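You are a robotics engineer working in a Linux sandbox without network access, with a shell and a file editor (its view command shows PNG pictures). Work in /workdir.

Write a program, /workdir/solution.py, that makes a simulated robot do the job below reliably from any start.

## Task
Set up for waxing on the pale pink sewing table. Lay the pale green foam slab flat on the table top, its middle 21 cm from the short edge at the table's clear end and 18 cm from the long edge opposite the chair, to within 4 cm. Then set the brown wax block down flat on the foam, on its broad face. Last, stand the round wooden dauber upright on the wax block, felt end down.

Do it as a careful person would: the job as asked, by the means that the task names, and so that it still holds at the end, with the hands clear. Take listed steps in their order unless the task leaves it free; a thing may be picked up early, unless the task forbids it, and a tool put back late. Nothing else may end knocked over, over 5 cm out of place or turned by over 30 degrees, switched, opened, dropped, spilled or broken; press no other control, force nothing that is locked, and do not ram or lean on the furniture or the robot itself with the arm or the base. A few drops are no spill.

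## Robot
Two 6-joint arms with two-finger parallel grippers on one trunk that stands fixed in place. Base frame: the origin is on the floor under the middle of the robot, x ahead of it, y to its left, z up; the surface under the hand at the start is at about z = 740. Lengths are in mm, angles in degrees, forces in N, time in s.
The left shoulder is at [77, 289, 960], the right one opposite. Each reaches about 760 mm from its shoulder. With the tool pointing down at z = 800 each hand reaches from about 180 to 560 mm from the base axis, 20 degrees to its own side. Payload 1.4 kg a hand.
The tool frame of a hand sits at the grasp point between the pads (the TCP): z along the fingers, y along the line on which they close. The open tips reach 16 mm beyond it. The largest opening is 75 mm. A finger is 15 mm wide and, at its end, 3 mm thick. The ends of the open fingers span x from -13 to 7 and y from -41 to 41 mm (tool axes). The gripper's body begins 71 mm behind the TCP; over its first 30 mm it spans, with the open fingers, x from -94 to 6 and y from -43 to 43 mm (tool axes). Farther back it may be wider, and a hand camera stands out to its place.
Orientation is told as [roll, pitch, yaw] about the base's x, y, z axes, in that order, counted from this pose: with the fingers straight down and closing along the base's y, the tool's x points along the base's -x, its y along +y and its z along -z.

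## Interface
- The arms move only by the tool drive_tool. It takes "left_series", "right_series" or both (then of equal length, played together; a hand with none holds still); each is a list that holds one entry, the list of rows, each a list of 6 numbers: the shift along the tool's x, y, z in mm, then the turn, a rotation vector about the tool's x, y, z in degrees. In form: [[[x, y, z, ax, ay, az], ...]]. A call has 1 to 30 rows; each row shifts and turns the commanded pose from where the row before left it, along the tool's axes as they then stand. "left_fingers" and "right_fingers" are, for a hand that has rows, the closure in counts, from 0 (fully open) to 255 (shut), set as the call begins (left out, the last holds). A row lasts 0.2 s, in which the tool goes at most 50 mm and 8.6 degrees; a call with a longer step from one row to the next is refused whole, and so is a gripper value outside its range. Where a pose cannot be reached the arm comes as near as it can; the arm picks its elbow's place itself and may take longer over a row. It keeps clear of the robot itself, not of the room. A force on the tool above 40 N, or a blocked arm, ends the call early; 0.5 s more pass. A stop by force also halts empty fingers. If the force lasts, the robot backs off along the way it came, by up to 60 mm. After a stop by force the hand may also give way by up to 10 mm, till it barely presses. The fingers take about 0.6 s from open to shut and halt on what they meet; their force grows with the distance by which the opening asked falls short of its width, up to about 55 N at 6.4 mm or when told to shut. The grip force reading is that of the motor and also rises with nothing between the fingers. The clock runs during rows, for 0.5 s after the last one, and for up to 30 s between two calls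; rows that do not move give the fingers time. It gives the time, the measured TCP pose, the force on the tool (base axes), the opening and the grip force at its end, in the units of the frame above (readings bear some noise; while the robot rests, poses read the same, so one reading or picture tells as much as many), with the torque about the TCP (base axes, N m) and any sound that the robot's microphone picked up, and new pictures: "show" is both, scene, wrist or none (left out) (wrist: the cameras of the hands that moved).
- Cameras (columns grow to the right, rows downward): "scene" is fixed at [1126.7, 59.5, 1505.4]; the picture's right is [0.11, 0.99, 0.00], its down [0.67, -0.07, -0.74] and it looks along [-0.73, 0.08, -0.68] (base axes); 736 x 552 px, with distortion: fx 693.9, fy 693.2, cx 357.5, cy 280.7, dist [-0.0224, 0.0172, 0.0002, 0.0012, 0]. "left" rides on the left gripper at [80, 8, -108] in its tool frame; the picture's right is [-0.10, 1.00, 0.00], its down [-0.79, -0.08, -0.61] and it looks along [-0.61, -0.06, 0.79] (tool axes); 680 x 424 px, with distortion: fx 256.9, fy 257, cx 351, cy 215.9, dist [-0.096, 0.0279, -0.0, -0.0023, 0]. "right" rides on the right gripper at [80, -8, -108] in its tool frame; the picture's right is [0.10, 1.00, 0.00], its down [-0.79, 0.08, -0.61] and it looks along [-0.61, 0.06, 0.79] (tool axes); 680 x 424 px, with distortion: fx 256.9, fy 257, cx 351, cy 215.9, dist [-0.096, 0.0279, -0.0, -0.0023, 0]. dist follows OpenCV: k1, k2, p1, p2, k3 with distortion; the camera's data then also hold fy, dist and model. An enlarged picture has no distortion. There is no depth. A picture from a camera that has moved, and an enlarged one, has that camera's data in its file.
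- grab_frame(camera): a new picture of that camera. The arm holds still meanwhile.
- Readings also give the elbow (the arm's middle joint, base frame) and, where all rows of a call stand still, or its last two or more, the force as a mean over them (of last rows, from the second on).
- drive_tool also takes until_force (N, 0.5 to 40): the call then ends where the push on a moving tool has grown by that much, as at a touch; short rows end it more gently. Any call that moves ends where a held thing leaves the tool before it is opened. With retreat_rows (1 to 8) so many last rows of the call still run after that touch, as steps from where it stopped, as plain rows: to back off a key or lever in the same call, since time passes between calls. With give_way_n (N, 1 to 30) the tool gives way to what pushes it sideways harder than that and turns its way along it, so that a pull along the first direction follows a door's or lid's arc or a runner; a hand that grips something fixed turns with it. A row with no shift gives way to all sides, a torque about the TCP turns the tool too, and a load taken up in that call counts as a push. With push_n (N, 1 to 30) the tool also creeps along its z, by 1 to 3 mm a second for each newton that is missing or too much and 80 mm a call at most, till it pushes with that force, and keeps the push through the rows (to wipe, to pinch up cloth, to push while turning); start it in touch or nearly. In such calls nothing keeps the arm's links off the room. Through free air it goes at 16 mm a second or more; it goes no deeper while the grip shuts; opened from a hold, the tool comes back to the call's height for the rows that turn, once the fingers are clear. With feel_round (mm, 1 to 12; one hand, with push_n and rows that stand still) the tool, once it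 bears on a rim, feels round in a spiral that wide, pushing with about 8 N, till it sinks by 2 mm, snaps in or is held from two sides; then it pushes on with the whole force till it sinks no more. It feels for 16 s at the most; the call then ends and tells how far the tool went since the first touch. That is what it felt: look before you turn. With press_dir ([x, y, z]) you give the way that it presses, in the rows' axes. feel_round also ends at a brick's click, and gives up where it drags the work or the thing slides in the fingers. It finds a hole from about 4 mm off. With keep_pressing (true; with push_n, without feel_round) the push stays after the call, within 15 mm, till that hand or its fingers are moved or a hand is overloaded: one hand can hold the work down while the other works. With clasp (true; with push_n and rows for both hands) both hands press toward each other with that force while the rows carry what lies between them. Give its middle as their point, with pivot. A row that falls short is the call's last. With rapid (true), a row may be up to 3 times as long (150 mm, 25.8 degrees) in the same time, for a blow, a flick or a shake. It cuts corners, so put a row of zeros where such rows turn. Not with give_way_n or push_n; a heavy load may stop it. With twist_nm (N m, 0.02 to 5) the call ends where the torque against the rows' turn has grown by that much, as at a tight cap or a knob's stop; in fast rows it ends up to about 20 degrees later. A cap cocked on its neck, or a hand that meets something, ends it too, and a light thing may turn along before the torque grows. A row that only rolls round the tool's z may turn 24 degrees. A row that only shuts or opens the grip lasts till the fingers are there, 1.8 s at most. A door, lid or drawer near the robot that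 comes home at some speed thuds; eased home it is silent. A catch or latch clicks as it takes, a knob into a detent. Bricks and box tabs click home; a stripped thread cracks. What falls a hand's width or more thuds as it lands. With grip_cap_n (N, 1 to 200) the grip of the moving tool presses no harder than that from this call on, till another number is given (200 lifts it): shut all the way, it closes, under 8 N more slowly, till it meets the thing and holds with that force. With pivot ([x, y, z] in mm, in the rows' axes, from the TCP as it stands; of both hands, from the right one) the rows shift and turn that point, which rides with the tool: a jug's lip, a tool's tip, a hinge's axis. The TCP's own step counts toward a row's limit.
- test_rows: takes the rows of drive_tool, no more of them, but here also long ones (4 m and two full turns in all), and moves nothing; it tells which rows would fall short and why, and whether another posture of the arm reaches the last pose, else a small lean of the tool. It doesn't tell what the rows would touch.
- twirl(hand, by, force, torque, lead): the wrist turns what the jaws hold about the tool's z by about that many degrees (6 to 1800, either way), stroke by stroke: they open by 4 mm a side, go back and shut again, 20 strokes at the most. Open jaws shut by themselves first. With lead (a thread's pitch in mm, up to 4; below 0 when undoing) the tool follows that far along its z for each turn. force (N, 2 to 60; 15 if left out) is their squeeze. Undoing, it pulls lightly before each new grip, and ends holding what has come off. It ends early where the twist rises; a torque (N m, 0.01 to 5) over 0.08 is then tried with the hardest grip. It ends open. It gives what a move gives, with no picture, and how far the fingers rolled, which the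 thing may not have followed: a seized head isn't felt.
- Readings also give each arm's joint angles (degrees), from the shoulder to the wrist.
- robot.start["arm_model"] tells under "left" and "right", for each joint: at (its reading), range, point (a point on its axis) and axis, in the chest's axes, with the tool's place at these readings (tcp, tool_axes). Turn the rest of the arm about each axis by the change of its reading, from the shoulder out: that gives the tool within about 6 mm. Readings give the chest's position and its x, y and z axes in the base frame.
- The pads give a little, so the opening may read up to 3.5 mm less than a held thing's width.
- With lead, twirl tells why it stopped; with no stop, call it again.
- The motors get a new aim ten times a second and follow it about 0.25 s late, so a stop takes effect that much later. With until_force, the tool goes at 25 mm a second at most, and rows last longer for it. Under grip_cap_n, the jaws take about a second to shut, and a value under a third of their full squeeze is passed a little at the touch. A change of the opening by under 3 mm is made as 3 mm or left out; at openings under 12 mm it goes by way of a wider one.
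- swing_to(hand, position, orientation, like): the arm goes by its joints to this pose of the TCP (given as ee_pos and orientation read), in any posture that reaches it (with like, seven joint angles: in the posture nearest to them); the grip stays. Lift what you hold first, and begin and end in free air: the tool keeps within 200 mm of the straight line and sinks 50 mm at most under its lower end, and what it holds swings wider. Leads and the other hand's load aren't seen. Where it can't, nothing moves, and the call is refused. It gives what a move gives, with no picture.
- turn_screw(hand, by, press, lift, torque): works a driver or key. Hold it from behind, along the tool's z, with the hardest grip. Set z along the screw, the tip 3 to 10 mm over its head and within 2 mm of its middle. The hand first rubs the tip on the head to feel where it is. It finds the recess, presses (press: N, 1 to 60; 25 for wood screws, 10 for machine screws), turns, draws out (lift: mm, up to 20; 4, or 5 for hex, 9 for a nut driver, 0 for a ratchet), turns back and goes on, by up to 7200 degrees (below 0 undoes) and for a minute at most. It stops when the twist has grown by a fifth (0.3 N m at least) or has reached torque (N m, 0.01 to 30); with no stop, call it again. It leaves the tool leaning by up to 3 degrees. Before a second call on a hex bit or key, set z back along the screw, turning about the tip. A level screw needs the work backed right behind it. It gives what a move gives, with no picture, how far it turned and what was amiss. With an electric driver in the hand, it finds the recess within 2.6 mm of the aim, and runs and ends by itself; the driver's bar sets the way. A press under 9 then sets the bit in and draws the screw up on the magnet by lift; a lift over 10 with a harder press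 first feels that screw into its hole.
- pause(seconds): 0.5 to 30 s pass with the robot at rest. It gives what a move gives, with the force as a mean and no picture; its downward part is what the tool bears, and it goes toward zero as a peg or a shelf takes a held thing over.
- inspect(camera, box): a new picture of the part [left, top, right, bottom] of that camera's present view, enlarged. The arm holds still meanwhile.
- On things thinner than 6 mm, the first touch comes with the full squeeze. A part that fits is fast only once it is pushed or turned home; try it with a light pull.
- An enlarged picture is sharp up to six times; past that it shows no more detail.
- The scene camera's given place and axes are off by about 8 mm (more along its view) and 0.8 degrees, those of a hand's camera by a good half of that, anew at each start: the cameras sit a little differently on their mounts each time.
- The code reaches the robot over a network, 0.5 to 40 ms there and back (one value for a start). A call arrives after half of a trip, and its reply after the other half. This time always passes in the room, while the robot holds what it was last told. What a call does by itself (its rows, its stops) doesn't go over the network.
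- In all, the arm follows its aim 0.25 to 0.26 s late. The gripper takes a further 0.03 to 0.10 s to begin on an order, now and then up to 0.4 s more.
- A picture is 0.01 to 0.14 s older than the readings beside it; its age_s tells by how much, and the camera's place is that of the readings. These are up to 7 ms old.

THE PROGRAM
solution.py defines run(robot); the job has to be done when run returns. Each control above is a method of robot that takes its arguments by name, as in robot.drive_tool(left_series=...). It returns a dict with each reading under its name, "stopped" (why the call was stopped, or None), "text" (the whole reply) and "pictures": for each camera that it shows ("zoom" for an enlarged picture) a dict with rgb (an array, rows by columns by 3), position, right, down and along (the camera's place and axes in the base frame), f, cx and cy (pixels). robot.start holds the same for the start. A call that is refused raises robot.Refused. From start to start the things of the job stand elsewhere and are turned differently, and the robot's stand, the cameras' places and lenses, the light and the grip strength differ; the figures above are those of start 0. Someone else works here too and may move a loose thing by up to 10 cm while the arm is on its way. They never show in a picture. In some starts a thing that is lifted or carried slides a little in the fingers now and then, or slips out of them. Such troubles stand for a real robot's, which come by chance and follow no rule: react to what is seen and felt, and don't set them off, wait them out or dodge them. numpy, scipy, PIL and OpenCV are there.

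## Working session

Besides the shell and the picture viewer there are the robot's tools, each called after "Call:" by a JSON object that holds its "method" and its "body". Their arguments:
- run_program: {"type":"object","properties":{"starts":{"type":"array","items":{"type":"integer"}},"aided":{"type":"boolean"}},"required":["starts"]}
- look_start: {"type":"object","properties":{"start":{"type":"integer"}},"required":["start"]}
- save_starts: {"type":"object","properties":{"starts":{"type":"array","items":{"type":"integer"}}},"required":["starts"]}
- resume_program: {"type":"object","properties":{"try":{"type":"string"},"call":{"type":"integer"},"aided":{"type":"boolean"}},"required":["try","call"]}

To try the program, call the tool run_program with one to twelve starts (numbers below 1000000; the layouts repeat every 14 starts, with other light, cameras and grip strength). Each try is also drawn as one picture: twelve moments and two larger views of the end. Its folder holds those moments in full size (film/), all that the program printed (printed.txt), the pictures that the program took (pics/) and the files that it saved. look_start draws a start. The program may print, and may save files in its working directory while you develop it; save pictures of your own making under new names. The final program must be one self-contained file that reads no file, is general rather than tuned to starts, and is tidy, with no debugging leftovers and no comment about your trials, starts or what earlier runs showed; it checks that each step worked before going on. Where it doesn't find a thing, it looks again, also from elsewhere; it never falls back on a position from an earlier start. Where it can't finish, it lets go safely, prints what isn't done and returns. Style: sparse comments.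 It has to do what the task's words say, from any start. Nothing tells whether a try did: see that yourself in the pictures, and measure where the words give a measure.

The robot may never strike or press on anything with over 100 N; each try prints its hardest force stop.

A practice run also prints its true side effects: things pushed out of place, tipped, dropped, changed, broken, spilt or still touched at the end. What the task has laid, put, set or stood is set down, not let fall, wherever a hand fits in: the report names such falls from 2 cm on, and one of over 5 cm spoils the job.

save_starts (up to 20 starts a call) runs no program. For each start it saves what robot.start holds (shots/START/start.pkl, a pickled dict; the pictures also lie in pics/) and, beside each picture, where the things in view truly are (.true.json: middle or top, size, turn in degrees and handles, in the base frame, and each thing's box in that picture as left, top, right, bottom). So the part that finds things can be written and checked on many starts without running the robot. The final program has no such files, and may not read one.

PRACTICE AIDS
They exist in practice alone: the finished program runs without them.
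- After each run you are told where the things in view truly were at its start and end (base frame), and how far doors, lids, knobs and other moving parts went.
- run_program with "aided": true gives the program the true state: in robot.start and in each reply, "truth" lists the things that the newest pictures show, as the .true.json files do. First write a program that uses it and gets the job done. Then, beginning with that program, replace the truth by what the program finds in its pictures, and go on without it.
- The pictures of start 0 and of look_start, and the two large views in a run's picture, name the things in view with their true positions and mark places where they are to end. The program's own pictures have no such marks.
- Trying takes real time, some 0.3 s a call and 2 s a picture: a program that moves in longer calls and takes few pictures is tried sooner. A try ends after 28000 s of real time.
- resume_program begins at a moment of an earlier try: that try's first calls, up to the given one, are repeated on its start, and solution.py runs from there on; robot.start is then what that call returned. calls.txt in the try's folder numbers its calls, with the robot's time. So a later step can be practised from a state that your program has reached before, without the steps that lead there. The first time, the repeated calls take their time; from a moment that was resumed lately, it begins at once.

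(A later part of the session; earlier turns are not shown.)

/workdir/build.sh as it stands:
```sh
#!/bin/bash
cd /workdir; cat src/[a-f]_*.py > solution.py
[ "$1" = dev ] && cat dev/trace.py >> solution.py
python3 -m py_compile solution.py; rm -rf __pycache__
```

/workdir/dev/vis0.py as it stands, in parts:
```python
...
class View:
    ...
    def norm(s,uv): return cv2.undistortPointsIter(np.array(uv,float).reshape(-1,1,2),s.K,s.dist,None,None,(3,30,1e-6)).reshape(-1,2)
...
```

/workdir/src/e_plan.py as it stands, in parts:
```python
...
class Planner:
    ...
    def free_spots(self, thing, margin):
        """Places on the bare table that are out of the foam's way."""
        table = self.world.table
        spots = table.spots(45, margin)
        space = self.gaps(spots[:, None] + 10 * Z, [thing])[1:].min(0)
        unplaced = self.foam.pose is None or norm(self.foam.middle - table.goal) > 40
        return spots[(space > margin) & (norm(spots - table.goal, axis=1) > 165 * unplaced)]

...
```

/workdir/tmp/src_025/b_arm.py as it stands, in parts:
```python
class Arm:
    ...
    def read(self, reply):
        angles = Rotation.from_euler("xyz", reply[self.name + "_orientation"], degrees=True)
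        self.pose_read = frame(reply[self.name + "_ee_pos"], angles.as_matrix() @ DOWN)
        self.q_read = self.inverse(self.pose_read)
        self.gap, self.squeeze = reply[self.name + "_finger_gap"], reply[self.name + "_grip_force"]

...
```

```bash
cd /workdir && cat src/e_plan.py
```

```text
Plan = namedtuple("Plan", "arm thing targets grip")


class Planner:
    """Chooses grips, placings, views and routes that an arm can reach and that touch nothing."""

    BITE = 21.0
    STAND_OFF = 60.0
    YAWS = about(Z, np.arange(-180, 180, 15))

    def __init__(self, world):
        self.world = world
        self.foam, self.wax, self.dauber = world.things
        self.opening = {self.foam: OPEN, self.wax: 70.0, self.dauber: 62.0}

    def gaps(self, points, skip):
        """The least distance of each set of points from each obstacle; the table comes first."""
        world = self.world
        table, trunk = points[..., 2] - TOP, points[..., 0] - 160
        gaps = [table, world.table.machine_distance(points) - 30, trunk]
        gaps += [thing.distance(points) for thing in world.things
                 if thing.pose is not None and thing not in skip and thing is not world.held]
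        return np.min(gaps, axis=-1)

    def strain(self, arm, poses, gap, skip):
        """A cost for working at these tool poses; infinite where the arm cannot."""
        around = [poses, poses @ frame(-self.STAND_OFF * Z), shifted(poses, 45 * Z)]
        room = arm.room(arm.inverse(np.array(around))).min(0)
        cost = np.where(room > 1, np.maximum(20 - room, 0) ** 2 / 60, np.inf)
        able = np.isfinite(cost)
        if able.any():
            points = carry(poses[able], hand_cloud(gap))
            tightness = (np.maximum(22 - self.gaps(points, skip)[1:], 0) ** 2).sum(0) / 50
            # The foam gives way, so a finger may brush it if nothing else will do.
            height, *gaps = self.gaps(points, [self.foam, *skip])
            cost[able] += np.where((height > -3) & (np.min(gaps, axis=0) > 1), tightness, np.inf)
        return cost

    def grips(self, thing):
        """The tool poses in which the fingers can take the thing, and a cost for each."""
        axes = thing.pose[:3, :3].T
        leans, best, floor = np.arange(-20, 46, 5), 0, thing.foot + 5
        if thing is self.foam:
            # Too wide for the jaws anywhere but across a corner.
            corners = grid((-1, 1), (-1, 1))
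            inward = -unit(corners @ axes[:2])
            closings = np.cross(thing.up, inward)
            spots = carry(thing.pose, np.c_[corners, -np.ones(4)] * thing.size / 2)
            spots += self.BITE * inward
            anchor, leans, best, floor = [1, 0, 16], leans[leans >= 20], 40, TOP + 3
        elif thing.round:
            rolls = about(thing.up, np.add.outer([0, 180], [-22, -12, 0, 12, 22]).ravel())
            closings = self.YAWS @ Y if thing.tilt < 30 else rolls @ unit(np.cross(Z, thing.up))
            spots, anchor = thing.middle + 22 * thing.up, [-6, 0, -2]
        else:
            closings = np.outer([1, -1], axes[1] if abs(axes[1, 2]) < 0.7 else axes[2])
            spots, anchor = thing.middle + 12 * Z * (thing.tilt > 55), [-4, 0, 8]
        rotations = np.array([hand_axes(closings, lean) for lean in leans])
        poses = frame(spots - rotations @ anchor, rotations).reshape(-1, 4, 4)
        lowest = carry(poses, finger_cloud(0, 1))[..., 2].min(-1)
        slope = abs(poses[:, 2, 1])
        lowest -= np.maximum(slope * self.opening[thing] / 2 - 5, 0)
        poses[:, 2, 3] += np.maximum(floor - lowest, 0)
        return poses, np.repeat(abs(leans - best) / 15, len(closings)) + 15 * slope

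    def standing(self, thing, points, rotation=None):
        """Poses of the thing set down at points, in every heading."""
        if rotation is None:
            rotation = aligning(thing.up, Z) @ thing.pose[:3, :3]
        points = np.reshape(points, (-1, 1, 3)) + thing.depth(rotation) * Z
        return frame(points, self.YAWS @ rotation).reshape(-1, 4, 4)

    def stacked(self, thing):
        """The poses in which the thing may end."""
        if thing is self.foam:
            return self.standing(thing, self.world.table.goal)
        support = self.foam if thing is self.wax else self.wax
        return self.standing(thing, np.r_[support.middle[:2], support.top])

    def free_spots(self, thing, margin):
        """Places on the bare table that are out of the foam's way."""
        table = self.world.table
        spots = table.spots(45, margin)
        space = self.gaps(spots[:, None] + 10 * Z, [thing])[1:].min(0)
        unplaced = self.foam.pose is None or norm(self.foam.middle - table.goal) > 40
        return spots[(space > margin) & (norm(spots - table.goal, axis=1) > 165 * unplaced)]

    def aside(self, thing, rotation=None, least=0.0):
        """A function that gives poses on the bare table, near the thing and near the goal."""
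        spots = self.free_spots(thing, 70)
        spots = spots[norm(spots - thing.middle, axis=1) > least]
        detour = norm(spots - thing.middle, axis=1) + 1.5 * norm(spots - self.world.table.goal, axis=1)
        return lambda: self.standing(thing, spots[np.argsort(detour)[:14]], rotation)

    def handier(self, thing, gain):
        """The same for the lying dauber: at a better distance, its knob more toward the robot."""
        def awkward(poses):
            place, knob = poses[..., :2, 3], poses[..., :2, 2]
            return abs(norm(place, axis=-1) - 480) / 100 + (knob * unit(place)).sum(-1)

        spots = self.free_spots(thing, 55)
        spots = spots[norm(spots - thing.middle, axis=1) > 50]
        spots = spots[np.argsort(awkward(frame(spots)))[:24]]
        poses = self.standing(thing, spots, thing.pose[:3, :3])
        poses = poses[awkward(poses) < awkward(thing.pose) - gain]
        return lambda: poses

    def placer(self, thing, targets, skip=()):
        """A function that gives the least cost of setting the thing down, and the tool's pose."""
        points = carry(targets, thing.cloud)
        level = points[..., 2].min(initial=np.inf)
        skip = [thing, *skip, *(other for other in self.world.things if other.pose is not None
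                                and carry(other.pose, other.cloud)[:, 2].max() < level + 6)]
        gap = self.gaps(points, skip)[1:].min(0)
        roomy = gap > (18 if thing is self.foam else 4)
        targets, crowding = targets[roomy], np.maximum(45 - gap[roomy], 0) ** 2 / 100

        def placing(arm, grip):
            if not len(targets):
                return np.inf, None
            poses = targets @ inv(thing.pose) @ grip
            change = offset(poses, grip)
            cost = crowding + norm(change[:, :3], axis=1) / 100 + abs(change[:, 5]) / 40
            cost += self.strain(arm, poses, self.opening[thing], skip)
            return cost.min(), poses[cost.argmin()]

        return placing

    def plan(self, thing, targets, skip=()):
        """The cheapest way of taking the thing to one of the poses that targets() gives, if any."""
        placing = self.placer(thing, targets(), skip)
        grips, liking = self.grips(thing)
        options = []
        for arm in self.world.arms.values():
            cost = liking + self.strain(arm, grips, self.opening[thing], [thing, *skip])
            for i in np.argsort(cost)[:min(np.isfinite(cost).sum(), 50)]:
                total = cost[i] + placing(arm, grips[i])[0]
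                options.append((total, Plan(arm, thing, targets, grips[i])))
        cost, plan = min(options, key=lambda option: option[0], default=(np.inf, None))
        return plan if np.isfinite(cost) else None

    def bulk(self, arm):
        """The hand and its load, in the tool's frame. The foam droops from its pinched corner."""
        world = self.world
        if arm is not world.holder:
            return hand_cloud(arm.gap)
        load = carry(world.in_hand, world.held.cloud)
        if world.held is self.foam:
            load -= np.outer(12 + 0.15 * norm(load, axis=1), arm.pose[2, :3])
        return np.vstack([hand_cloud(arm.gap), load])

    def clear(self, arm, goal):
        """Whether a straight move comes no nearer to anything than its ends do."""
        gaps = self.gaps(carry(arm.forward(arm.line(arm.pose, goal)), self.bulk(arm)), ())
        return (gaps.min(1) > np.minimum(gaps[:, [0, -1]].min(1) - 4, 6)).all()

    def route(self, arm, goal):
        """A joint path to a tool pose, no higher than it takes to clear everything."""
        start, held, cloud = arm.pose, self.world.held, self.bulk(arm)
        ends = np.array([start, goal])
        berth = 15 if held in (self.wax, self.dauber) else 28
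        wanted = np.minimum(self.gaps(carry(ends, cloud), ()).min(1) - 3, berth)
        options = []
        for rise in (None, 0, 15, 30, 50, 80, 120, 170):
            lifts = np.zeros(2) if rise is None else ends[:, 2, 3].max() + rise - ends[:, 2, 3]
            inward = unit((arm.points[0] - ends[:, :3, 3]) * [1, 1, 0])
            first, last = shifted(ends, lifts[:, None] * (Z + 0.15 * inward))
            across = np.linspace(arm.inverse(first), arm.inverse(last), 25)
            path = np.vstack([arm.line(start, first), across, arm.line(last, goal)])
            if arm.room(path).min() > min(arm.room(path[[0, -1]]).min(), 0) - 1:
                spare = (self.gaps(carry(arm.forward(across), cloud), ()).min(1) - wanted).min()
                options.append((min(spare, 0), path))
                if spare >= 0:
                    break
        spare, path = max(options, key=lambda option: option[0], default=(-np.inf, None))
        if spare < -12:
            raise Setback("no clear way for the hand")
        return path

    def view(self, arm, point, slant, low=0):
        """A tool pose from which the hand's camera sees a point, from one side or straight on."""
        outward = point - arm.points[0]
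        heading = np.degrees(np.arctan2(outward[1], outward[0])) + slant
        swing, lean, distance = grid(range(-60, 61, 15), range(-20, 41, 10), (290, 340, 420, 520)).T
        rotations = hand_axes(about(Z, heading + swing) @ Y, lean)
        # The point is kept in the upper part of the picture, clear of the fingers.
        ahead = carry(arm.mount, distance[:, None] * unit(np.array([0, -0.33, 1])))
        poses = frame(point - (rotations @ ahead[..., None])[..., 0], rotations)
        gaps = self.gaps(carry(poses, hand_cloud(OPEN)), ()).min(0)
        able = (arm.room(arm.inverse(poses)) > 6) & (gaps > 45)
        cost = abs(swing) / 20 + abs(lean - low) / 12 + distance / 40
        return poses[able][cost[able].argmin()] if able.any() else None
```

```bash
cd /workdir && cat src/f_job.py
```

```text
class Job:
    """Looks at what is still to do, does the next step, and looks again."""

    STEPS = 30

    def __init__(self, robot):
        self.arms = {name: Arm(robot, name) for name in ("left", "right")}
        self.foam, self.wax, self.dauber = self.things = make_things()
        self.world = World(robot, self.arms, self.things)
        self.planner = Planner(self.world)
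        self.lifts = Counter()
        self.plan = self.fallen = None
        self.grasped = self.snags = self.dead_ends = 0
        self.lost_at = np.zeros(3)

    def park(self, arm):
        home = frame([300, 1.27 * arm.points[0, 1], TOP + 220], DOWN)
        if norm(offset(home, arm.pose)[:3]) > 40:
            arm.follow(self.planner.route(arm, home), 40)

    def go(self, arm, goal):
        near = (abs(offset(goal, arm.pose)) < [45, 45, 45, 8, 8, 8]).all()
        if near and self.planner.clear(arm, goal):
            arm.reach(goal, pace=9, within=3.5)
        else:
            self.travel(arm, goal)

    def travel(self, arm, goal):
        for other in self.arms.values():
            if other is not arm:
                self.park(other)
        arm.follow(self.planner.route(arm, goal), 22 if self.world.held else 36)
        if norm(offset(goal, arm.pose)[:3]) > 25:
            raise Setback("the arm falls short")

    def look_at(self, point, slant=0, low=0, arm=None):
        """Bring a hand's camera to bear on a point; returns the things that it saw."""
        arm = arm or min(self.arms.values(), key=lambda a: norm(point - a.points[0]))
        pose = self.planner.view(arm, point, slant, low)
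        if pose is None:
            return set()
        self.travel(arm, pose)
        return self.world.look(arm.name)

    def calibrate(self):
        """Look at the same things with every camera, so that their errors show."""
        world = self.world
        for name in ("scene", *self.arms):
            world.look(name, world.robot.start["pictures"][name])
        world.locate_table()
        places = [world.table.goal] + [t.middle for t in self.things if t.pose is not None]
        for name, slant in product(("right", "left"), (-30, 30)):
            self.look_at(np.mean(places, axis=0), slant, arm=self.arms[name])
        world.locate_table()

    def doubt(self):
        for thing in self.things:
            thing.fresh = False

    def find(self, thing):
        """Make sure of where a thing is, looking from more and more places."""
        if thing.fresh:
            return True
        world = self.world
        if thing.pose is not None:
            for slant, low in ((0, 20), (45, 30), (-45, 0), (0, 40)):
                if thing in self.look_at(thing.middle, slant, low) or thing in world.look("scene"):
                    return True
            world.forget(thing)
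        for slant, spot in product((0, 50), grid((140, 420), (-130, -320, -490), [0])):
            point = carry(world.table.pose, spot)[0]
            if thing in world.look("scene") or thing in self.look_at(point, slant):
                return True
        return False

    def rests_on(self, thing, support, margin=0.0):
        return (thing.pose is not None and support.pose is not None
                and support.covers(thing.middle, margin) and thing.middle[2] > support.top)

    def in_place(self, thing):
        if thing.pose is None or thing is self.world.held or thing.tilt > 9:
            return False
        if thing is self.foam:
            allowed = 32 if self.rests_on(self.wax, thing) or self.lifts[thing] > 1 else 22
            miss = thing.middle - self.world.table.goal
            return norm(miss[:2]) < allowed and miss[2] < 17 and thing.tilt < 5
        if thing is self.wax:
            return self.rests_on(thing, self.foam, 24)
        return self.rests_on(thing, self.wax, 11)

    def next_plan(self, thing):
        """A move that brings the thing to its place, or that makes way for that."""
        planner = self.planner

        def aside(other, rotation=None):
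            plan = planner.plan(other, planner.aside(other, rotation, 60))
            for gain in (2.5, 1.8, 1.2, 0.6, -0.5):
                if plan is None and other is self.dauber and other.tilt > 30:
                    plan = planner.plan(other, planner.handier(other, gain))
            return plan

        later = [t for t in self.things[self.things.index(thing) + 1:] if t.pose is not None][::-1]
        for other in later:
            if self.rests_on(other, thing, -5):
                return aside(other)
        if thing is self.wax and thing.tilt > 55:
            # Standing on a narrow face: lean it past its balance and let it settle.
            return aside(thing, about(unit(np.cross(thing.up, Z)), 42) @ thing.pose[:3, :3])
        plan = planner.plan(thing, lambda: planner.stacked(thing))
        for skip in [[other] for other in later] + [later] * (len(later) > 1):
            if plan is None and planner.plan(thing, lambda: planner.stacked(thing), skip):
                plan = aside(skip[0])
        if plan is None and thing is not self.foam:
            plan = aside(thing)
        return plan

    def renewed(self, thing, grip):
        """The same grip on the thing as it is now known to lie."""
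        grips = self.planner.grips(thing)[0]
        change = offset(grips, grip)
        if thing.round and thing.tilt < 30:
            change[:, :3] = 0
        grips = grips[(norm(change[:, :3], axis=1) + 2 * norm(change[:, 3:], axis=1)).argmin()]
        if (abs(offset(grips, grip)) > [25, 25, 25, 12, 12, 12]).any():
            raise Setback(f"the {thing.name} has been moved")
        return grips

    def look(self, arm):
        return self.world.look(arm.name) | self.world.look("scene")

    def holding(self):
        arm = self.world.holder
        return arm.gap > self.grasped - 6 and arm.squeeze > 6

    def pick(self, plan):
        arm, thing, _, grip = plan
        world, planner = self.world, self.planner
        if abs(arm.gap - planner.opening[thing]) > 3:
            arm.fingers(planner.opening[thing])
        # A thing lost from sight up close, then found again in the same place, is really there.
        trusted = norm(thing.middle - self.lost_at) < 8
        for distance in (planner.STAND_OFF, 25):
            self.go(arm, grip @ frame(-distance * Z))
            if thing not in self.look(arm) and not trusted:
                thing.fresh, self.lost_at = False, thing.middle
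                raise Setback(f"the {thing.name} is not where it was")
            grip = self.renewed(thing, grip)
        arm.reach(grip, pace=7)
        world.look(arm.name)
        grip = self.renewed(thing, grip)
        if norm(offset(grip, arm.pose)[:3]) > 3.5 and arm.reach(grip, pace=5) > 7:
            raise Setback(f"the hand does not get to the {thing.name}")
        in_hand = inv(arm.pose) @ thing.pose
        if thing is self.foam:
            # The foam squeezes out under the fingers unless their tips are right on the table.
            arm.reach(shifted(grip, -6 * Z), pace=4, tries=1)
            arm.fingers(4)
        else:
            arm.fingers(0, 25)
            in_hand[1, 3] = 0
        least, most = {self.foam: (3, 25), self.wax: (17, 50), self.dauber: (25, 39)}[thing]
        if not (least < arm.gap < most and arm.squeeze > 9):
            raise Setback(f"the fingers missed the {thing.name}")
        world.take(thing, arm, in_hand)
        self.plan, self.grasped, self.snags = plan, arm.gap, 0
        self.lifts[thing] += 1

    def release_pose(self):
        arm, thing, targets, _ = self.plan
        if not self.holding():
            raise Setback(f"the {thing.name} has slipped out")
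        thing.pose = arm.pose @ self.world.in_hand
        cost, pose = self.planner.placer(thing, targets())(arm, arm.pose)
        if not np.isfinite(cost):
            raise Setback(f"there is no room for the {thing.name}")
        return pose

    def place(self):
        arm = self.world.holder
        if not self.snags:
            arm.reach(shifted(arm.pose, 20 * Z), pace=7, tries=1)
            self.world.look(arm.name)
        for height in (35, 12):
            self.go(arm, shifted(self.release_pose(), height * Z))
            self.look(arm)
        pose = self.release_pose()
        if norm(offset(pose, arm.pose)[:2]) > 8:
            raise Setback("the place has shifted")
        if arm.reach(shifted(pose, -2 * Z), pace=4, within=3, tries=2) > 12:
            raise Setback("something is in the way below")
        self.let_go(arm)

    def let_go(self, arm):
        """Open the fingers, draw them back along their length and see what is left."""
        world = self.world
        opening = self.planner.opening.get(world.held, OPEN)
        if world.held:
            world.release()
        self.doubt()
        arm.fingers(opening)
        arm.follow(arm.line(arm.pose, arm.pose @ frame(-self.planner.STAND_OFF * Z)), 10)
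        world.look(arm.name)

    def put_down(self):
        """Lower the held thing onto whatever is under it."""
        world = self.world
        arm, thing = world.holder, world.held
        thing.pose = arm.pose @ world.in_hand
        height = thing.foot - world.level_under(thing, thing.middle)
        try:
            arm.reach(shifted(arm.pose, -height * Z), pace=4, tries=1)
        finally:
            self.let_go(arm)

    def recover(self):
        world = self.world
        if world.held and self.holding():
            self.snags += 1
            if self.snags == 3 and world.held is not self.foam:
                self.plan = self.plan._replace(targets=self.planner.aside(world.held))
            elif self.snags > 4:
                self.put_down()
        elif world.held:
            self.fallen = world.held
            self.let_go(world.holder)
        else:
            for arm in self.arms.values():
                if self.planner.gaps(carry(arm.pose, hand_cloud(arm.gap)), ()).min() < 12:
                    self.let_go(arm)

    def undone(self):
        """The first thing that is not seen to be in its place, or that fell there."""
        return next((t for t in self.things
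                     if not (self.find(t) and self.in_place(t)) or t is self.fallen), None)

    def step(self):
        """Do the next move; returns False when there is nothing more that can be done."""
        if not self.world.held:
            self.world.look("scene")
            if self.lifts[self.foam] and not self.lifts[self.wax]:
                self.world.locate_table()
            thing = self.undone()
            if thing is None:
                # A last look at it all from the side, with the hands clear.
                self.doubt()
                self.look_at(self.dauber.middle, 30, 30)
                thing = self.undone()
            if thing is None or self.dead_ends == 3:
                return False
            self.fallen = None
            plan = None if thing.pose is None else self.next_plan(thing)
            if plan is None:
                self.dead_ends += 1
                if thing.pose is not None:
                    self.look_at(thing.middle, 30 * (-1) ** self.dead_ends, 10)
                raise Setback(f"no way to get at the {thing.name}")
            self.pick(plan)
        self.place()
        return True

    def attempt(self, action):
        try:
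            return action()
        except (Setback, self.world.robot.Refused) as setback:
            print("Setback:", setback)
            return None

    def run(self):
        self.attempt(self.calibrate)
        for _ in range(self.STEPS):
            more = self.attempt(self.step)
            if more is None:
                self.attempt(self.recover)
            elif not more:
                break
        if self.world.held:
            self.attempt(self.put_down)
        undone = [thing.name for thing in self.things if not (thing.fresh and self.in_place(thing))]
        print("Not in place: " + ", ".join(undone) if undone else "Done.")


def run(robot):
    Job(robot).run()
```

```bash
cd /workdir && python3 - <<'E'
p='src/e_plan.py'
s=open(p).read()
old="""        spots = self.free_spots(thing, 70)
        spots = spots[norm(spots - thing.middle, axis=1) > least]
        detour = norm(spots - thing.middle, axis=1) + 1.5 * norm(spots - self.world.table.goal, axis=1)
"""
new="""        spots, goal = self.free_spots(thing, 70), self.world.table.goal
        spots = spots[norm(spots - thing.middle, axis=1) > least]
        detour = norm(spots - thing.middle, axis=1) + 1.5 * norm(spots - goal, axis=1)
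"""
assert s.count(old)==1
open(p,'w').write(s.replace(old,new))
E
awk 'length>100 {print FILENAME": "FNR}' src/*.py; cat src/c_vision.py
```

```text
class Table:
    """The table's clear end: where it stands, and where the foam is to lie."""

    STEP = 4.0
    CORNER = np.array([-150.0, -700.0])
    CELLS = 350
    NORMALS = unit(np.diff(OUTLINE, axis=0)) @ np.array([[0.0, 1.0], [-1.0, 0.0]])

    def __init__(self, pictures):
        """Match the outline to the bright-to-dark edges of the pictures, seen from above."""
        cells = np.indices((self.CELLS, self.CELLS)).reshape(2, -1).T * self.STEP + self.CORNER
        points = np.c_[cells, np.full(len(cells), TOP)]
        slopes = sum(picture.slopes(points, self.CELLS) for picture in pictures)
        slopes = (slopes / np.maximum(1, norm(slopes, axis=-1, keepdims=True))).astype(np.float32)
        _, yaw, _ = max(self.match(slopes, yaw, 2.5) for yaw in np.arange(0, 360, 2.0))
        _, yaw, origin = max(self.match(slopes, yaw + d, 0.8) for d in np.arange(-2, 2.1, 0.25))
        self.pose = frame([*origin, TOP], about(Z, yaw))
        inward = [FROM_BACK_EDGE, FROM_SHORT_EDGE]
        self.goal = carry(self.pose, np.r_[np.linalg.solve(self.NORMALS[:2], inward), 0])[0]

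    def match(self, slopes, yaw, blur):
        rotation = about(Z, yaw)[:2, :2]
        edges = np.array([np.linspace(a, b, 150)[12:-12] for a, b in zip(OUTLINE, OUTLINE[1:])])
        edges = edges @ rotation.T / self.STEP
        low = np.floor(edges.min((0, 1))) - 1
        cells = np.round(edges - low).astype(int)
        pattern = np.zeros((*cells.max((0, 1)) + 2, 2), np.float32)
        for edge, normal in zip(cells, self.NORMALS @ rotation.T):
            pattern[edge[:, 0], edge[:, 1]] = normal
        pad = 100
        padded = np.pad(slopes, [(pad, pad), (pad, pad), (0, 0)])
        score = cv2.GaussianBlur(cv2.matchTemplate(padded, pattern, cv2.TM_CCORR), (0, 0), blur)
        best = np.unravel_index(score.argmax(), score.shape)
        origin = (np.array(best) - pad - low) * self.STEP + self.CORNER
        return float(score.max()), float(yaw), tuple(origin)

    def inset(self, points):
        """Distances inward from each of the three edges."""
        local = ((points - self.pose[:3, 3]) @ self.pose[:3, :3])[..., :2]
        return local @ self.NORMALS.T - (OUTLINE[:3] * self.NORMALS).sum(1)

    def spots(self, step, margin):
        points = carry(self.pose, grid(np.arange(0, 590, step), np.arange(-610, 0, step), [0]))
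        return points[self.inset(points).min(1) > margin]

    def machine_distance(self, points):
        return box_distance(points, self.pose @ frame(MACHINE_MIDDLE), MACHINE_SIZE)


def camera_pose(shot):
    axes = np.array([shot["right"], shot["down"], shot["along"]], float).T
    return frame(shot["position"], turn(turn_vector(axes)))


class Picture:
    """An undistorted picture whose colours are taken relative to the table top's."""

    PAD = 40

    def __init__(self, shot, camera, table_points):
        rgb = cv2.GaussianBlur(np.asarray(shot["rgb"], np.float32), (0, 0), 0.6)
        self.camera, self.f = camera, shot["f"]
        self.centre = np.array([shot["cx"], shot["cy"]]) + self.PAD
        fy = shot.get("fy", self.f)
        lens = np.array([[self.f, 0, shot["cx"]], [0, fy, shot["cy"]], [0, 0, 1]])
        plain = np.array([[self.f, 0, self.centre[0]], [0, self.f, self.centre[1]], [0, 0, 1]])
        height, width = rgb.shape[:2]
        size = (width + 2 * self.PAD, height + 2 * self.PAD)
        distortion = np.array(shot.get("dist", np.zeros(5)), float)
        u, v = cv2.initUndistortRectifyMap(lens, distortion, None, plain, size, cv2.CV_32FC1)
        self.valid = (u >= 0) & (u <= width - 1) & (v >= 0) & (v <= height - 1)
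        raw = cv2.remap(rgb, u, v, cv2.INTER_LINEAR, borderMode=cv2.BORDER_REPLICATE) + 1
        white = np.percentile(rgb[::2, ::2], 99.9, axis=(0, 1)) + 1
        self.glare = raw[..., 0] > 0.97 * white[0]
        table = self.table_colour(raw, table_points)
        # Where the table would be overexposed, it is white instead of pink.
        level = raw[..., 2:] / table[2]
        self.rgb = raw * level / np.minimum(level * table, white)
        red, green, blue = np.moveaxis(self.rgb, -1, 0)
        self.hidden = ~self.valid | (green < 0.42)
        self.tint = {"green": green - red, "brown": red - blue}
        self.pale = {"green": green - red > 0.025, "brown": red - blue > 0.05}
        least = np.where(level[..., 0] * table[0] > white[0], 0.035, 0.065)
        masks = {"green": (green - red > np.maximum(least * green, 0.03)) & (green > 0.3)
                 & (red > 0.75 * green) & (abs(blue / green - 0.93) < 0.1) & ~self.glare,
                 "brown": (red - blue > np.maximum(0.2 * red, 0.07)) & (green < 0.925 * red)}
        self.masks = {colour: binary_opening(mask & self.valid, np.ones((3, 3)))
                      for colour, mask in masks.items()}

    def table_colour(self, raw, points):
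        pixels = self.project(points)
        pixels = pixels[self.sample(self.valid, pixels) > 0.9].astype(int)
        v, u = pixels.T[::-1] if len(pixels) > 15 else np.nonzero(self.valid)
        lit = raw[v, u, 1] >= 0.7 * np.percentile(raw[v, u, 1], 80)
        colours = raw[v, u][lit & ~self.glare[v, u]]
        if len(colours) < 0.15 * lit.sum():
            colours = raw[self.valid & ~self.glare]
        hue = np.median(colours / colours[:, 2:], axis=0)
        return np.median(raw[v, u, 2][lit]) * hue

    def project(self, points):
        local = (points - self.camera[:3, 3]) @ self.camera[:3, :3]
        return self.centre + self.f * local[..., :2] / np.maximum(local[..., 2:], 5.0)

    def rays(self, pixels):
        flat = (pixels - self.centre) / self.f
        return np.c_[flat, np.ones(len(flat))] @ self.camera[:3, :3].T

    @staticmethod
    def sample(image, pixels):
        return map_coordinates(image, [pixels[..., 1], pixels[..., 0]], np.float32, order=1)

    def slopes(self, points, cells):
        """The brightness gradient over a square grid of points on the table's plane."""
        pixels = self.project(points).reshape(cells, cells, 2)
        level = self.sample(self.rgb[..., 2], pixels)
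        seen = cv2.erode((self.sample(self.valid, pixels) > 0.9).astype(np.uint8), np.ones((5, 5)))
        seen &= cv2.dilate(level, np.ones((5, 5))) > 0.6
        slopes = np.dstack(np.gradient(cv2.GaussianBlur(level, (0, 0), 0.7))) / 0.06
        return seen[..., None] * slopes / np.maximum(1, norm(slopes, axis=-1, keepdims=True))

    def hull(self, points):
        pixels = self.project(points)
        return pixels[cv2.convexHull(pixels.astype(np.float32), returnPoints=False)[:, 0]]

    def silhouette(self, pose, parts):
        """The mask of convex parts, and the share of them that lies on the canvas."""
        mask = np.zeros(self.valid.shape, np.uint8)
        canvas = np.float32([[0, 0], [1, 0], [1, 1], [0, 1]]) * np.float32(mask.shape[::-1])
        shown = whole = 1e-6
        for part in parts:
            if carry(inv(self.camera) @ pose, part)[:, 2].min() < 8:
                return np.zeros(mask.shape, bool), 0.0
            hull = self.hull(carry(pose, part)).astype(np.float32)
            cv2.fillConvexPoly(mask, np.round(hull * 16).astype(np.int32), 1, shift=4)
            shown += cv2.intersectConvexConvex(hull, canvas)[0]
            whole += cv2.contourArea(hull)
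        return mask > 0, shown / whole

    def outside(self, pose, parts, pixels):
        """Signed distances of pixels from the outline of convex parts."""
        distances = [np.full(len(pixels), np.inf)]
        for part in parts:
            hull = self.hull(carry(pose, part))
            normals = unit(np.roll(hull, -1, 0) - hull)[:, ::-1] * [1, -1]
            distances.append((pixels @ normals.T - (hull * normals).sum(1)).max(1))
        return np.min(distances, axis=0)

    def drop_edge_band(self, table):
        """The table's wooden edge is as brown as the wax; treat it as unknown ground."""
        v, u = np.nonzero(self.masks["brown"])
        eye, rays = self.camera[:3, 3], self.rays(np.c_[u, v])
        start = table.inset(eye)
        with np.errstate(divide="ignore", invalid="ignore"):
            depth = -start / (table.inset(eye + rays) - start)
            height = eye[2] + depth * rays[:, 2:]
        band = np.zeros(self.valid.shape, np.uint8)
        band[v, u] = ((start < 0) & (depth > 0) & (height < TOP + 1)).any(1)
        band = (cv2.dilate(band, np.ones((7, 7))) > 0) & self.masks["brown"]
        self.masks["brown"] &= ~band
        self.hidden |= band

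    def rim(self, blob, colour, hidden):
        """Sub-pixel outline points of a blob, and which of them border on open background."""
        contours = cv2.findContours(np.uint8(blob), cv2.RETR_EXTERNAL, cv2.CHAIN_APPROX_NONE)[0]
        contours = [contour[:, 0].astype(float) for contour in contours]
        points = np.vstack(contours)
        normals = np.vstack([unit(np.roll(c, -3, 0) - np.roll(c, 3, 0))[:, ::-1] * [-1, 1]
                             for c in contours])
        stride = len(points) // 160 + 1
        points, normals = points[::stride], normals[::stride]
        across = points[:, None] + normals[:, None] * np.arange(-3, 4.1, 0.5)[:, None]
        profile = self.sample(self.tint[colour], across)
        inner, outer = profile[:, :4].max(1, keepdims=True), profile[:, -3:].mean(1, keepdims=True)
        filled = np.clip(2 * (profile - outer) / np.maximum(inner - outer, 1e-3) - 0.5, 0, 1)
        filled[:, :2] = 1
        free = (self.sample(hidden, across[:, -3:]).max(1) < 0.3) & (outer < 0.5 * inner)[:, 0]
        shift = np.where(free, 0.5 * filled.sum(1) - 2.9, -1.0)
        return points + normals * shift[:, None], free

    def fingertip(self, expected):
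        """The pixel of a dark fingertip near the expected one, if it stands out cleanly."""
        left, top = np.round(expected).astype(int) - [30, 34]
        patch = self.rgb[top:top + 80, left:left + 60, 0]
        patch = cv2.resize(patch, None, fx=4, fy=4, interpolation=cv2.INTER_CUBIC)
        dark = patch < (np.percentile(patch[-60:], 10) + np.median(patch[:160])) / 2
        labels = cv2.connectedComponents(dark.astype(np.uint8))[1]
        if not labels[-1].any():
            return None
        v, u = np.nonzero(labels == np.bincount(labels[-1][labels[-1] > 0]).argmax())
        v, first = v - v.min(), v.min()
        widths = np.array([(v == row).sum() for row in (12, 32, 64)]) / 4
        if first < 8 or (abs(widths - [7.5, 12.5, 20.5]) > [2, 3, 5]).any():
            return None
        return np.array([left + (u[v < 6].mean() + 0.5) / 4 - 0.5, top + first / 4 - 0.5])


class Thing:
    """A thing's shape, and what is known of its pose."""

    def __init__(self, name, colour, size, parts, stances, give, felt=()):
        self.name, self.colour, self.size = name, colour, np.array(size, float)
        self.parts, self.felt, self.stances, self.give = parts, list(felt), stances, give
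        self.round = size[0] == size[1]
        self.cloud = lathe((19, -33), (18, -15), (16, 0), (16, 15), (16, 27), (6, 33)) \
            if self.round else box_cloud(size, 12)
        self.pose = None
        self.fresh = False
        self.settled = False

    @property
    def middle(self):
        return self.pose[:3, 3]

    @property
    def up(self):
        """The direction of the thing that is to point upward."""
        axis = self.pose[:3, 2]
        return axis if self.round or axis[2] > 0 else -axis

    @property
    def tilt(self):
        return np.degrees(np.arccos(np.clip(self.up[2], -1, 1)))

    @property
    def foot(self):
        return carry(self.pose, self.cloud)[:, 2].min()

    @property
    def top(self):
        return self.middle[2] + self.size[2] / 2

    def depth(self, rotation):
        """How far the thing reaches below its middle when turned so."""
        return -(rotation[..., 2, :] @ self.cloud.T).min(-1)

    def distance(self, points):
        if not self.round:
            return box_distance(points, self.pose, self.size)
        local = (points - self.middle) @ self.pose[:3, :3]
        profile = norm(local[..., :2], axis=-1)[..., None] * X + local * Z
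        return box_distance(profile, np.eye(4), self.size)

    def covers(self, point, margin=0.0):
        """Whether a point lies over the thing's level top, by a margin."""
        local = (np.r_[point[:2], self.middle[2]] - self.middle) @ self.pose[:3, :3]
        return self.tilt < 20 and bool((abs(local[:2]) < self.size[:2] / 2 - margin).all())

    def like(self, pose, other):
        """Of the poses that look the same as this one, the nearest to the other."""
        if self.round:
            return frame(pose[:3, 3], aligning(other[:3, 2], pose[:3, 2]) @ other[:3, :3])
        twins = [pose @ np.diag([a, b, a * b, 1]) for a, b in grid((1, -1), (1, -1))]
        return max(twins, key=lambda twin: (twin * other)[:3, :3].sum())


def make_things():
    flat = about(Z, np.arange(0, 180, 15))
    edgewise = np.vstack([flat @ about(X, 90), flat @ about(Y, 90)])
    lying = about(Z, np.arange(0, 360, 20)) @ about(Y, 93)
    wood = [lathe((17.9, -21.5), (17.9, -15.3), (8.7, -8.7)), lathe((8.7, -9), (8.7, 7)),
            lathe((8.7, 6.2), (15.8, 17.2), (15.8, 27.1), (9.5, 29.9), (1, 32))]
    return (Thing("foam slab", "green", [220, 92, 22], [rounded_box([220.5, 92.5, 22], 3.5)],
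                  flat, 1.2),
            Thing("wax block", "brown", [70, 45, 22], [rounded_box([69.4, 44.7, 22], 3.7)],
                  np.vstack([flat, edgewise]), 0.5),
            Thing("dauber", "brown", [38, 38, 66], wood,
                  np.vstack([[np.eye(3)], lying]), 0.5, [lathe((19, -33), (19, -21))]))


class Sighting:
    """A thing's shape fitted to the outline of its colour in one picture."""

    def __init__(self, picture, thing, guess, taken):
        self.picture, self.thing, self.pose = picture, thing, guess
        self.mask = picture.masks[thing.colour] & ~taken
        self.hidden = (picture.hidden & ~self.mask) | taken
        self.unclear = self.hidden | picture.glare | picture.pale[thing.colour]
        self.slack = self.strain = self.richness = np.inf
        self.rate()

    def rate(self):
        picture, thing = self.picture, self.thing
        self.shape, shown = picture.silhouette(self.pose, thing.parts)
        area = self.shape.sum()
        self.overlap = self.visible = 0.0
        if area < 40:
            return
        left, top, width, height = cv2.boundingRect(self.shape.astype(np.uint8))
        pad = int(0.4 * np.sqrt(area))
        self.window = np.s_[max(top - pad, 0):top + height + pad,
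                            max(left - pad, 0):left + width + pad]
        shape, mask = self.shape[self.window], self.mask[self.window]
        labels = cv2.connectedComponents(mask.astype(np.uint8))[1]
        self.blob = np.isin(labels, np.unique(labels[shape & mask]))
        exposed = shape & (mask | ~self.unclear[self.window])
        spill = self.blob & ~shape & ~picture.silhouette(self.pose, thing.felt)[0][self.window]
        self.visible = shown * exposed.sum() / area
        self.overlap = (shape & mask).sum() / max(exposed.sum() + spill.sum(), 1)

    def beyond(self, pose, rim):
        """How far rim points lie outside the outline. Felt is white or, once waxed, brown."""
        felt = np.maximum(self.picture.outside(pose, self.thing.felt, rim), 0)
        return np.minimum(self.picture.outside(pose, self.thing.parts, rim), felt)

    def refine(self, spread):
        """Fit the pose; spread is a square root of the covariance of the guess."""
        guess, thing, picture = self.pose, self.thing, self.picture
        prior, step = inv(spread), np.zeros(6)
        distance = norm(offset(guess, picture.camera)[:3])
        noise = np.hypot(0.6, thing.give * 0.5 * picture.f / distance)
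        for scales in ((30, 20, 12, 8, 5, 3), (3, 2, 1.5, 1, 1, 1)):
            if self.overlap < 0.05:
                return self
            blob = np.zeros_like(self.mask)
            blob[self.window] = self.blob
            rim, free = picture.rim(blob, thing.colour, self.hidden)
            trust = np.sqrt(min(1.0, 25 / len(rim))) / noise
            for scale in scales:
                trials = nudged(guess, step + 0.02 * np.vstack([np.zeros(6), np.eye(6)]))
                misfit, *others = [self.beyond(trial, rim) for trial in trials]
                weight = trust * (free | (misfit > 0)) / np.hypot(1, misfit / (scale * noise))
                slope = (np.array(others) - misfit).T / 0.02 * weight[:, None]
                change = -np.linalg.solve(slope.T @ slope + prior.T @ prior,
                                          slope.T @ (misfit * weight) + prior.T @ prior @ step)
                step = step + change
            self.pose = nudged(guess, step)
            self.rate()
        # The outline may lie a little in or out all round; that must not count as depth.
        basis, root = np.linalg.qr(np.vstack([np.c_[weight, slope], np.diag([2] + [1e-6] * 6)]))
        basis, root = basis[:-7, 1:], root[1:, 1:]
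        floor = root * thing.give * np.array([1, 1, 1, 1.2, 1.2, 1.2])
        whiten = inv(np.linalg.cholesky(np.eye(6) + floor @ floor.T))
        self.root = whiten @ root
        self.rest = whiten @ (basis.T @ (misfit * weight) + root @ change)
        self.strain = norm(prior @ step)
        telling = free | (misfit > 0)
        self.slack = np.average(np.minimum(abs(misfit) / noise, 3), weights=telling + 1e-3)
        red, _, blue = picture.rgb[self.shape & self.mask].T
        self.richness = np.median(1 - blue / red) if len(red) else 0.0
        return self

    def good(self, visible):
        if self.thing.round and self.pose[2, 2] > 0.95 and self.pose[2, 3] > TOP + 48:
            # Standing on the wax, little but the knob shows against another colour.
            visible *= 0.4
        return (self.overlap > 0.78 and self.visible > visible and self.slack < 1.1
                and self.strain < 3.5 and (self.richness < 0.5 or not self.thing.round))

    @property
    def merit(self):
        up = self.pose[2, 2] if self.thing.round else abs(self.pose[2, 2])
        return self.overlap - 0.15 * self.slack - 0.01 * self.strain - 0.04 * (up < 0.9)

    def misfit(self, camera, pose):
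        """How badly a camera pose and a pose of the thing explain this sighting, in sigmas."""
        seen = self.picture.camera @ inv(camera) @ pose
        return self.root @ offset(seen, self.thing.like(self.pose, seen)) + self.rest
```

```bash
cd /workdir && cat src/d_world.py
```

```text
class World:
    """One Kalman filter over the cameras' errors, the joints' errors and the things' poses."""

    JOINT_ERROR = [1.0, 2.0, 2.0, 2.5, 1.6, 3.5]
    MOUNT_ERROR = [4.5, 4.5, 5.5, 0.5, 0.5, 0.5]
    BACKLASH = 0.17
    TIP = np.array([5.0, 39.7, 16.0])
    TABLE_SHOTS = 7

    def __init__(self, robot, arms, things):
        self.robot, self.arms, self.things = robot, arms, things
        blocks = {"scene": [12.0] * 3 + [0.7] * 3}
        for name in arms:
            blocks[name, "joints"] = self.JOINT_ERROR
            blocks[name, "backlash"] = [self.BACKLASH] * 6
            blocks[name, "mount"] = self.MOUNT_ERROR
        blocks.update({thing: [1.0] * 6 for thing in things})
        self.part = {key: slice(6 * i, 6 * i + 6) for i, key in enumerate(blocks)}
        self.cov = np.diag(np.concatenate(list(blocks.values())) ** 2)
        self.state = np.zeros(len(self.cov))
        self.scene = camera_pose(robot.start["pictures"]["scene"])
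        self.last_q = {name: arm.q_read for name, arm in arms.items()}
        self.tips_seen = dict.fromkeys(product(arms, (-1, 1)), 0)
        self.held = self.holder = self.in_hand = self.table = None
        for name in arms:
            self.trust_reading(name)
        self.shots = [(name, shot, self.last_q.get(name))
                      for name, shot in robot.start["pictures"].items()]
        self.locate_table()

    def trust_reading(self, name):
        """Whatever the joints' errors, the fingertips are within millimetres of their reading."""
        arm, part, read = self.arms[name], self.part[name, "joints"], self.arms[name].pose
        self.accept(self.solve(lambda s: offset(arm.forward(arm.q_read + s[part]), read)[:3] / 6,
                               [(name, "joints")]))

    def camera(self, name, state, q_read=None):
        if name == "scene":
            return nudged(self.scene, state[self.part["scene"]])
        arm = self.arms[name]
        q = (arm.q_read if q_read is None else q_read) + self.joint_error(name, state)
        return arm.forward(q) @ nudged(arm.mount, state[self.part[name, "mount"]])

    def joint_error(self, name, state):
        return state[self.part[name, "joints"]] + state[self.part[name, "backlash"]]

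    @staticmethod
    def camera_keys(name):
        return [name] if name == "scene" else [(name, k) for k in ("joints", "backlash", "mount")]

    def slope(self, function, state, keys):
        value = function(state)
        slope = np.zeros((len(value), len(state)))
        for i in np.r_[tuple(self.part[key] for key in keys)]:
            trial = state.copy()
            trial[i] += 0.01
            slope[:, i] = (function(trial) - value) / 0.01
        return value, slope

    def solve(self, misfit, keys):
        """An iterated Kalman update: the new state and covariance, and how surprising it was."""
        state = self.state
        for _ in range(3):
            value, slope = self.slope(misfit, state, keys)
            news = slope @ (state - self.state) - value
            weight = inv(slope @ self.cov @ slope.T + np.eye(len(value)))
            gain = self.cov @ slope.T @ weight
            state = self.state + gain @ news
        cov = self.cov - gain @ slope @ self.cov
        return state, (cov + cov.T) / 2, news @ weight @ news

    def accept(self, update):
        self.state, self.cov, _ = update
        for thing in self.things:
            if thing.pose is not None:
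                thing.pose = nudged(thing.pose, self.state[self.part[thing]])
            self.state[self.part[thing]] = 0
        for name, arm in self.arms.items():
            arm.error = self.joint_error(name, self.state)

    def reset(self, thing, pose, spread):
        part = self.part[thing]
        self.cov[part, :] = self.cov[:, part] = 0
        self.cov[part, part] = np.diag(np.square(spread))
        thing.pose, thing.settled = pose, True

    def take(self, thing, arm, in_hand):
        self.held, self.holder, self.in_hand = thing, arm, in_hand

    def release(self):
        """The held thing is expected on whatever lies under it."""
        thing, pose = self.held, self.holder.pose @ self.in_hand
        pose[2, 3] = self.level_under(thing, pose[:3, 3]) + thing.depth(pose[:3, :3])
        thing.pose, thing.settled = pose, False
        self.held = self.holder = None

    def forget(self, thing):
        thing.pose, thing.settled = None, False

    def age_backlash(self, name):
        """What was learnt of a joint's backlash fades as that joint moves."""
        q, part = self.arms[name].q_read, self.part[name, "backlash"]
        keep = np.exp(-abs(q - self.last_q[name]).max() / 30)
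        self.last_q[name] = q
        self.state[part] *= keep
        self.cov[part, :] *= keep
        self.cov[:, part] *= keep
        self.cov[part, part] += (1 - keep ** 2) * self.BACKLASH ** 2 * np.eye(6)

    def picture(self, name, shot, q_read=None):
        camera, foam = self.camera(name, self.state, q_read), self.things[0]
        ground = grid(range(300, 650, 15), range(-150, 250, 15), [TOP])
        if self.table:
            ground = self.table.spots(15, 30)
        if foam.pose is not None:
            toward_eye = (camera[:3, 3] - ground) * foam.size[2] / (camera[2, 3] - TOP)
            ground = ground[foam.distance(np.linspace(ground, ground + toward_eye, 5)).min(0) > 15]
        return Picture(shot, camera, ground)

    def locate_table(self):
        self.table = Table([self.picture(*shot) for shot in self.shots])

    def see_fingertips(self, name, picture):
        arm, part = self.arms[name], self.part[name, "mount"]
        for side in (-1, 1):
            tip = self.TIP * [1, side, 1] + side * Y * (arm.gap - OPEN) / 2

            def pixel(state):
                local = carry(inv(nudged(arm.mount, state[part])), tip)[0]
                return picture.centre + picture.f * local[:2] / local[2]

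            seen = picture.fingertip(pixel(self.state)) if self.tips_seen[name, side] < 4 else None
            if seen is not None:
                update = self.solve(lambda s: (pixel(s) - seen) / 1.0, [(name, "mount")])
                if update[2] < 14:
                    self.accept(update)
                    self.tips_seen[name, side] += 1

    def bearers(self, thing):
        lower = self.things[:self.things.index(thing)]
        return [other for other in lower if other.pose is not None and other is not self.held]

    def level_under(self, thing, point):
        """The height of what would bear the thing at this point."""
        return max([TOP] + [b.top for b in self.bearers(thing) if b.covers(point)])

    def search(self, picture, thing, taken, spread):
        """Fit the thing, in any way that it can rest, to the blobs of its colour on the table."""
        mask = (picture.masks[thing.colour] & ~taken).astype(np.uint8)
        _, _, stats, middles = cv2.connectedComponentsWithStats(mask)
        eye, guesses = picture.camera[:3, 3], []
        levels = [TOP] + [b.top for b in self.bearers(thing)]
        for area, ray in zip(stats[1:, cv2.CC_STAT_AREA], picture.rays(middles[1:])):
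            for level, rotation in product(levels, thing.stances):
                depth = (level + thing.depth(rotation) - eye[2]) / min(ray[2], -1e-3)
                point = eye + depth * ray
                share = area * (depth / picture.f) ** 2 / norm(ray) / thing.size.prod() ** (2 / 3)
                inset = self.table.inset(point)
                near = thing.pose is None or norm(point - thing.middle) < 180
                on_table = ray[2] < -0.2 and inset.min() > -40 and inset[1] < 620
                if (near and on_table and 0.2 < share < 4
                        and abs(self.level_under(thing, point) - level) < 5):
                    guesses.append(Sighting(picture, thing, frame(point, rotation), taken))
        guesses.sort(key=lambda s: -s.overlap * min(s.visible, 0.7))
        upright = [s for s in guesses if s.pose[2, 2] > 0.9]
        return [s.refine(spread) for s in upright[:3] + [s for s in guesses if s not in upright][:4]
                if s.overlap > 0.3]

    def sight(self, picture, thing, others, doubt):
        """The best fit of the thing in a picture, given the poses of the other brown things."""
        taken = np.zeros(picture.valid.shape, np.uint8)
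        for other, pose in others.items():
            taken |= picture.silhouette(pose, other.parts + other.felt)[0]
        taken = (cv2.dilate(taken, np.ones((5, 5))) > 0) & ~picture.masks["green"]
        if thing is self.held:
            if thing.colour == "green":
                return None
            tool = self.holder.pose
            axes = block_diag(tool[:3, :3], tool[:3, :3])
            sighting = Sighting(picture, thing, tool @ self.in_hand, taken)
            sighting.refine(axes * [6, 1, 6, 1.5, 8, 1.5])
            return sighting if sighting.good(0.3) else None
        spread = np.diag(np.hypot([60, 60, 4, 4, 4, 40], doubt))
        found = []
        if thing.pose is not None:
            found = [Sighting(picture, thing, thing.pose, taken).refine(spread)]
            if found[0].good(0.35) and found[0].merit > 0.8:
                return found[0]
        found += self.search(picture, thing, taken, spread)
        if thing.round:
            for wax, pose in others.items():
                on_wax = frame(pose[:3, 3] + (wax.size + thing.size) * Z / 2)
                found.append(Sighting(picture, thing, on_wax, taken).refine(spread))
                found = [s for s in found
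                         if box_distance(carry(s.pose, thing.cloud), pose, wax.size).min() > -9]
        return max((s for s in found if s.good(0.55)), key=lambda s: s.merit, default=None)

    def ways_to_rest(self, thing, pose):
        """Resting poses near this one, each with its spread and the misfit that it may have."""
        stance = max(thing.stances, key=lambda s: (thing.like(pose, frame(Z, s))[2, :3] @ s[2]))
        twin = thing.like(pose, frame(Z, stance))
        rotation = aligning(twin[:3, :3] @ stance[2], Z) @ twin[:3, :3]
        level = self.level_under(thing, pose[:3, 3])
        level_pose = frame(np.r_[pose[:2, 3], level + thing.depth(rotation)], rotation)
        firm = [0.5, 0.4, 0.4] if level == TOP else [1.0, 0.7, 0.7]
        props = [other for other in self.things if other is not thing and other.pose is not None
                 and other.middle[2] < pose[2, 3] + 4 and not other.covers(pose[:3, 3], 5)
                 and other.distance(carry(pose, thing.cloud)).min() < 8]
        if props:
            return [(level_pose, firm, 14), (pose, [8, 15, 15], 40)]
        return [(level_pose, firm, 40)]

    def fuse(self, name, sighting):
        """Add a sighting to the filter; one that does not fit means that the thing has moved."""
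        thing = sighting.thing
        keys = self.camera_keys(name) + [thing]

        def misfit(state):
            moved = nudged(thing.pose, state[self.part[thing]])
            return sighting.misfit(self.camera(name, state), moved)

        if thing.settled:
            update = self.solve(misfit, keys)
            if update[2] < 25:
                self.accept(update)
                return True
        visible, merit = (0.8, 0.8) if thing.settled else (0.55, 0.72)
        camera = self.camera(name, self.state)
        pose = camera @ inv(sighting.picture.camera) @ sighting.pose
        grazing = unit(camera[:3, 3] - pose[:3, 3])[2] < 0.26
        if grazing or not sighting.good(visible) or sighting.merit < merit:
            return False
        before = thing.pose, thing.settled, self.cov.copy()
        for guess, spread, limit in self.ways_to_rest(thing, pose):
            self.reset(thing, guess, [100, 100, *spread, 40])
            update = self.solve(misfit, keys)
            if update[2] < limit:
                self.accept(update)
                return True
        thing.pose, thing.settled, self.cov = before
        return False

    def look(self, name, shot=None):
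        """Take in a picture from one camera; returns the things that it showed."""
        arm = self.arms.get(name)
        if shot is None:
            shot = self.robot.grab_frame(camera=name)["pictures"][name]
            if arm and len(self.shots) < self.TABLE_SHOTS:
                self.shots.append((name, shot, arm.q_read))
        if arm:
            self.age_backlash(name)
        picture = self.picture(name, shot)
        if arm:
            if not self.held:
                self.see_fingertips(name, picture)
            picture.camera = self.camera(name, self.state)
            fingers = [finger_cloud(arm.gap, side) for side in (-1, 1)]
            picture.hidden |= picture.silhouette(arm.pose, fingers)[0] & (picture.rgb[..., 1] < 0.6)
        picture.drop_edge_band(self.table)
        if self.held:
            self.held.pose = self.holder.pose @ self.in_hand
        slope = self.slope(lambda s: offset(self.camera(name, s), picture.camera), self.state,
                           self.camera_keys(name))[1]
        doubt = np.sqrt(np.diag(slope @ self.cov @ slope.T))
        doubt[:3] += 3 * doubt[3:].max()

        poses = {t: t.pose for t in self.things if t.pose is not None}
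        sightings = {}
        foam, wax, dauber = self.things
        for thing in (dauber, wax, dauber, wax, foam):
            others = {t: pose for t, pose in poses.items() if t not in (thing, foam)}
            sightings[thing] = self.sight(picture, thing, others, doubt)
            if sightings[thing]:
                poses[thing] = sightings[thing].pose
        seen = set()
        for thing in self.things:
            sighting = sightings[thing]
            if sighting and thing is self.held and arm is self.holder:
                self.in_hand = inv(sighting.picture.camera @ inv(self.camera(name, self.state))
                                   @ arm.pose) @ sighting.pose
                seen.add(thing)
            elif sighting and thing is not self.held and self.fuse(name, sighting):
                thing.fresh = True
                seen.add(thing)
        return seen
```

```bash
cd /workdir && ./build.sh && wc -l solution.py && grep -n "print(\|open(\|truth\|imwrite\|pickle" solution.py; python3 -m pyflakes solution.py 2>&1 | head; md5sum solution.py; cp solution.py tmp/solution_029.py
```

```text
1384 solution.py
1366:            print("Setback:", setback)
1380:        print("Not in place: " + ", ".join(undone) if undone else "Done.")
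python3.13: No module named pyflakes
adb160c654d41ce9c842a1a005ea73a4  solution.py
```

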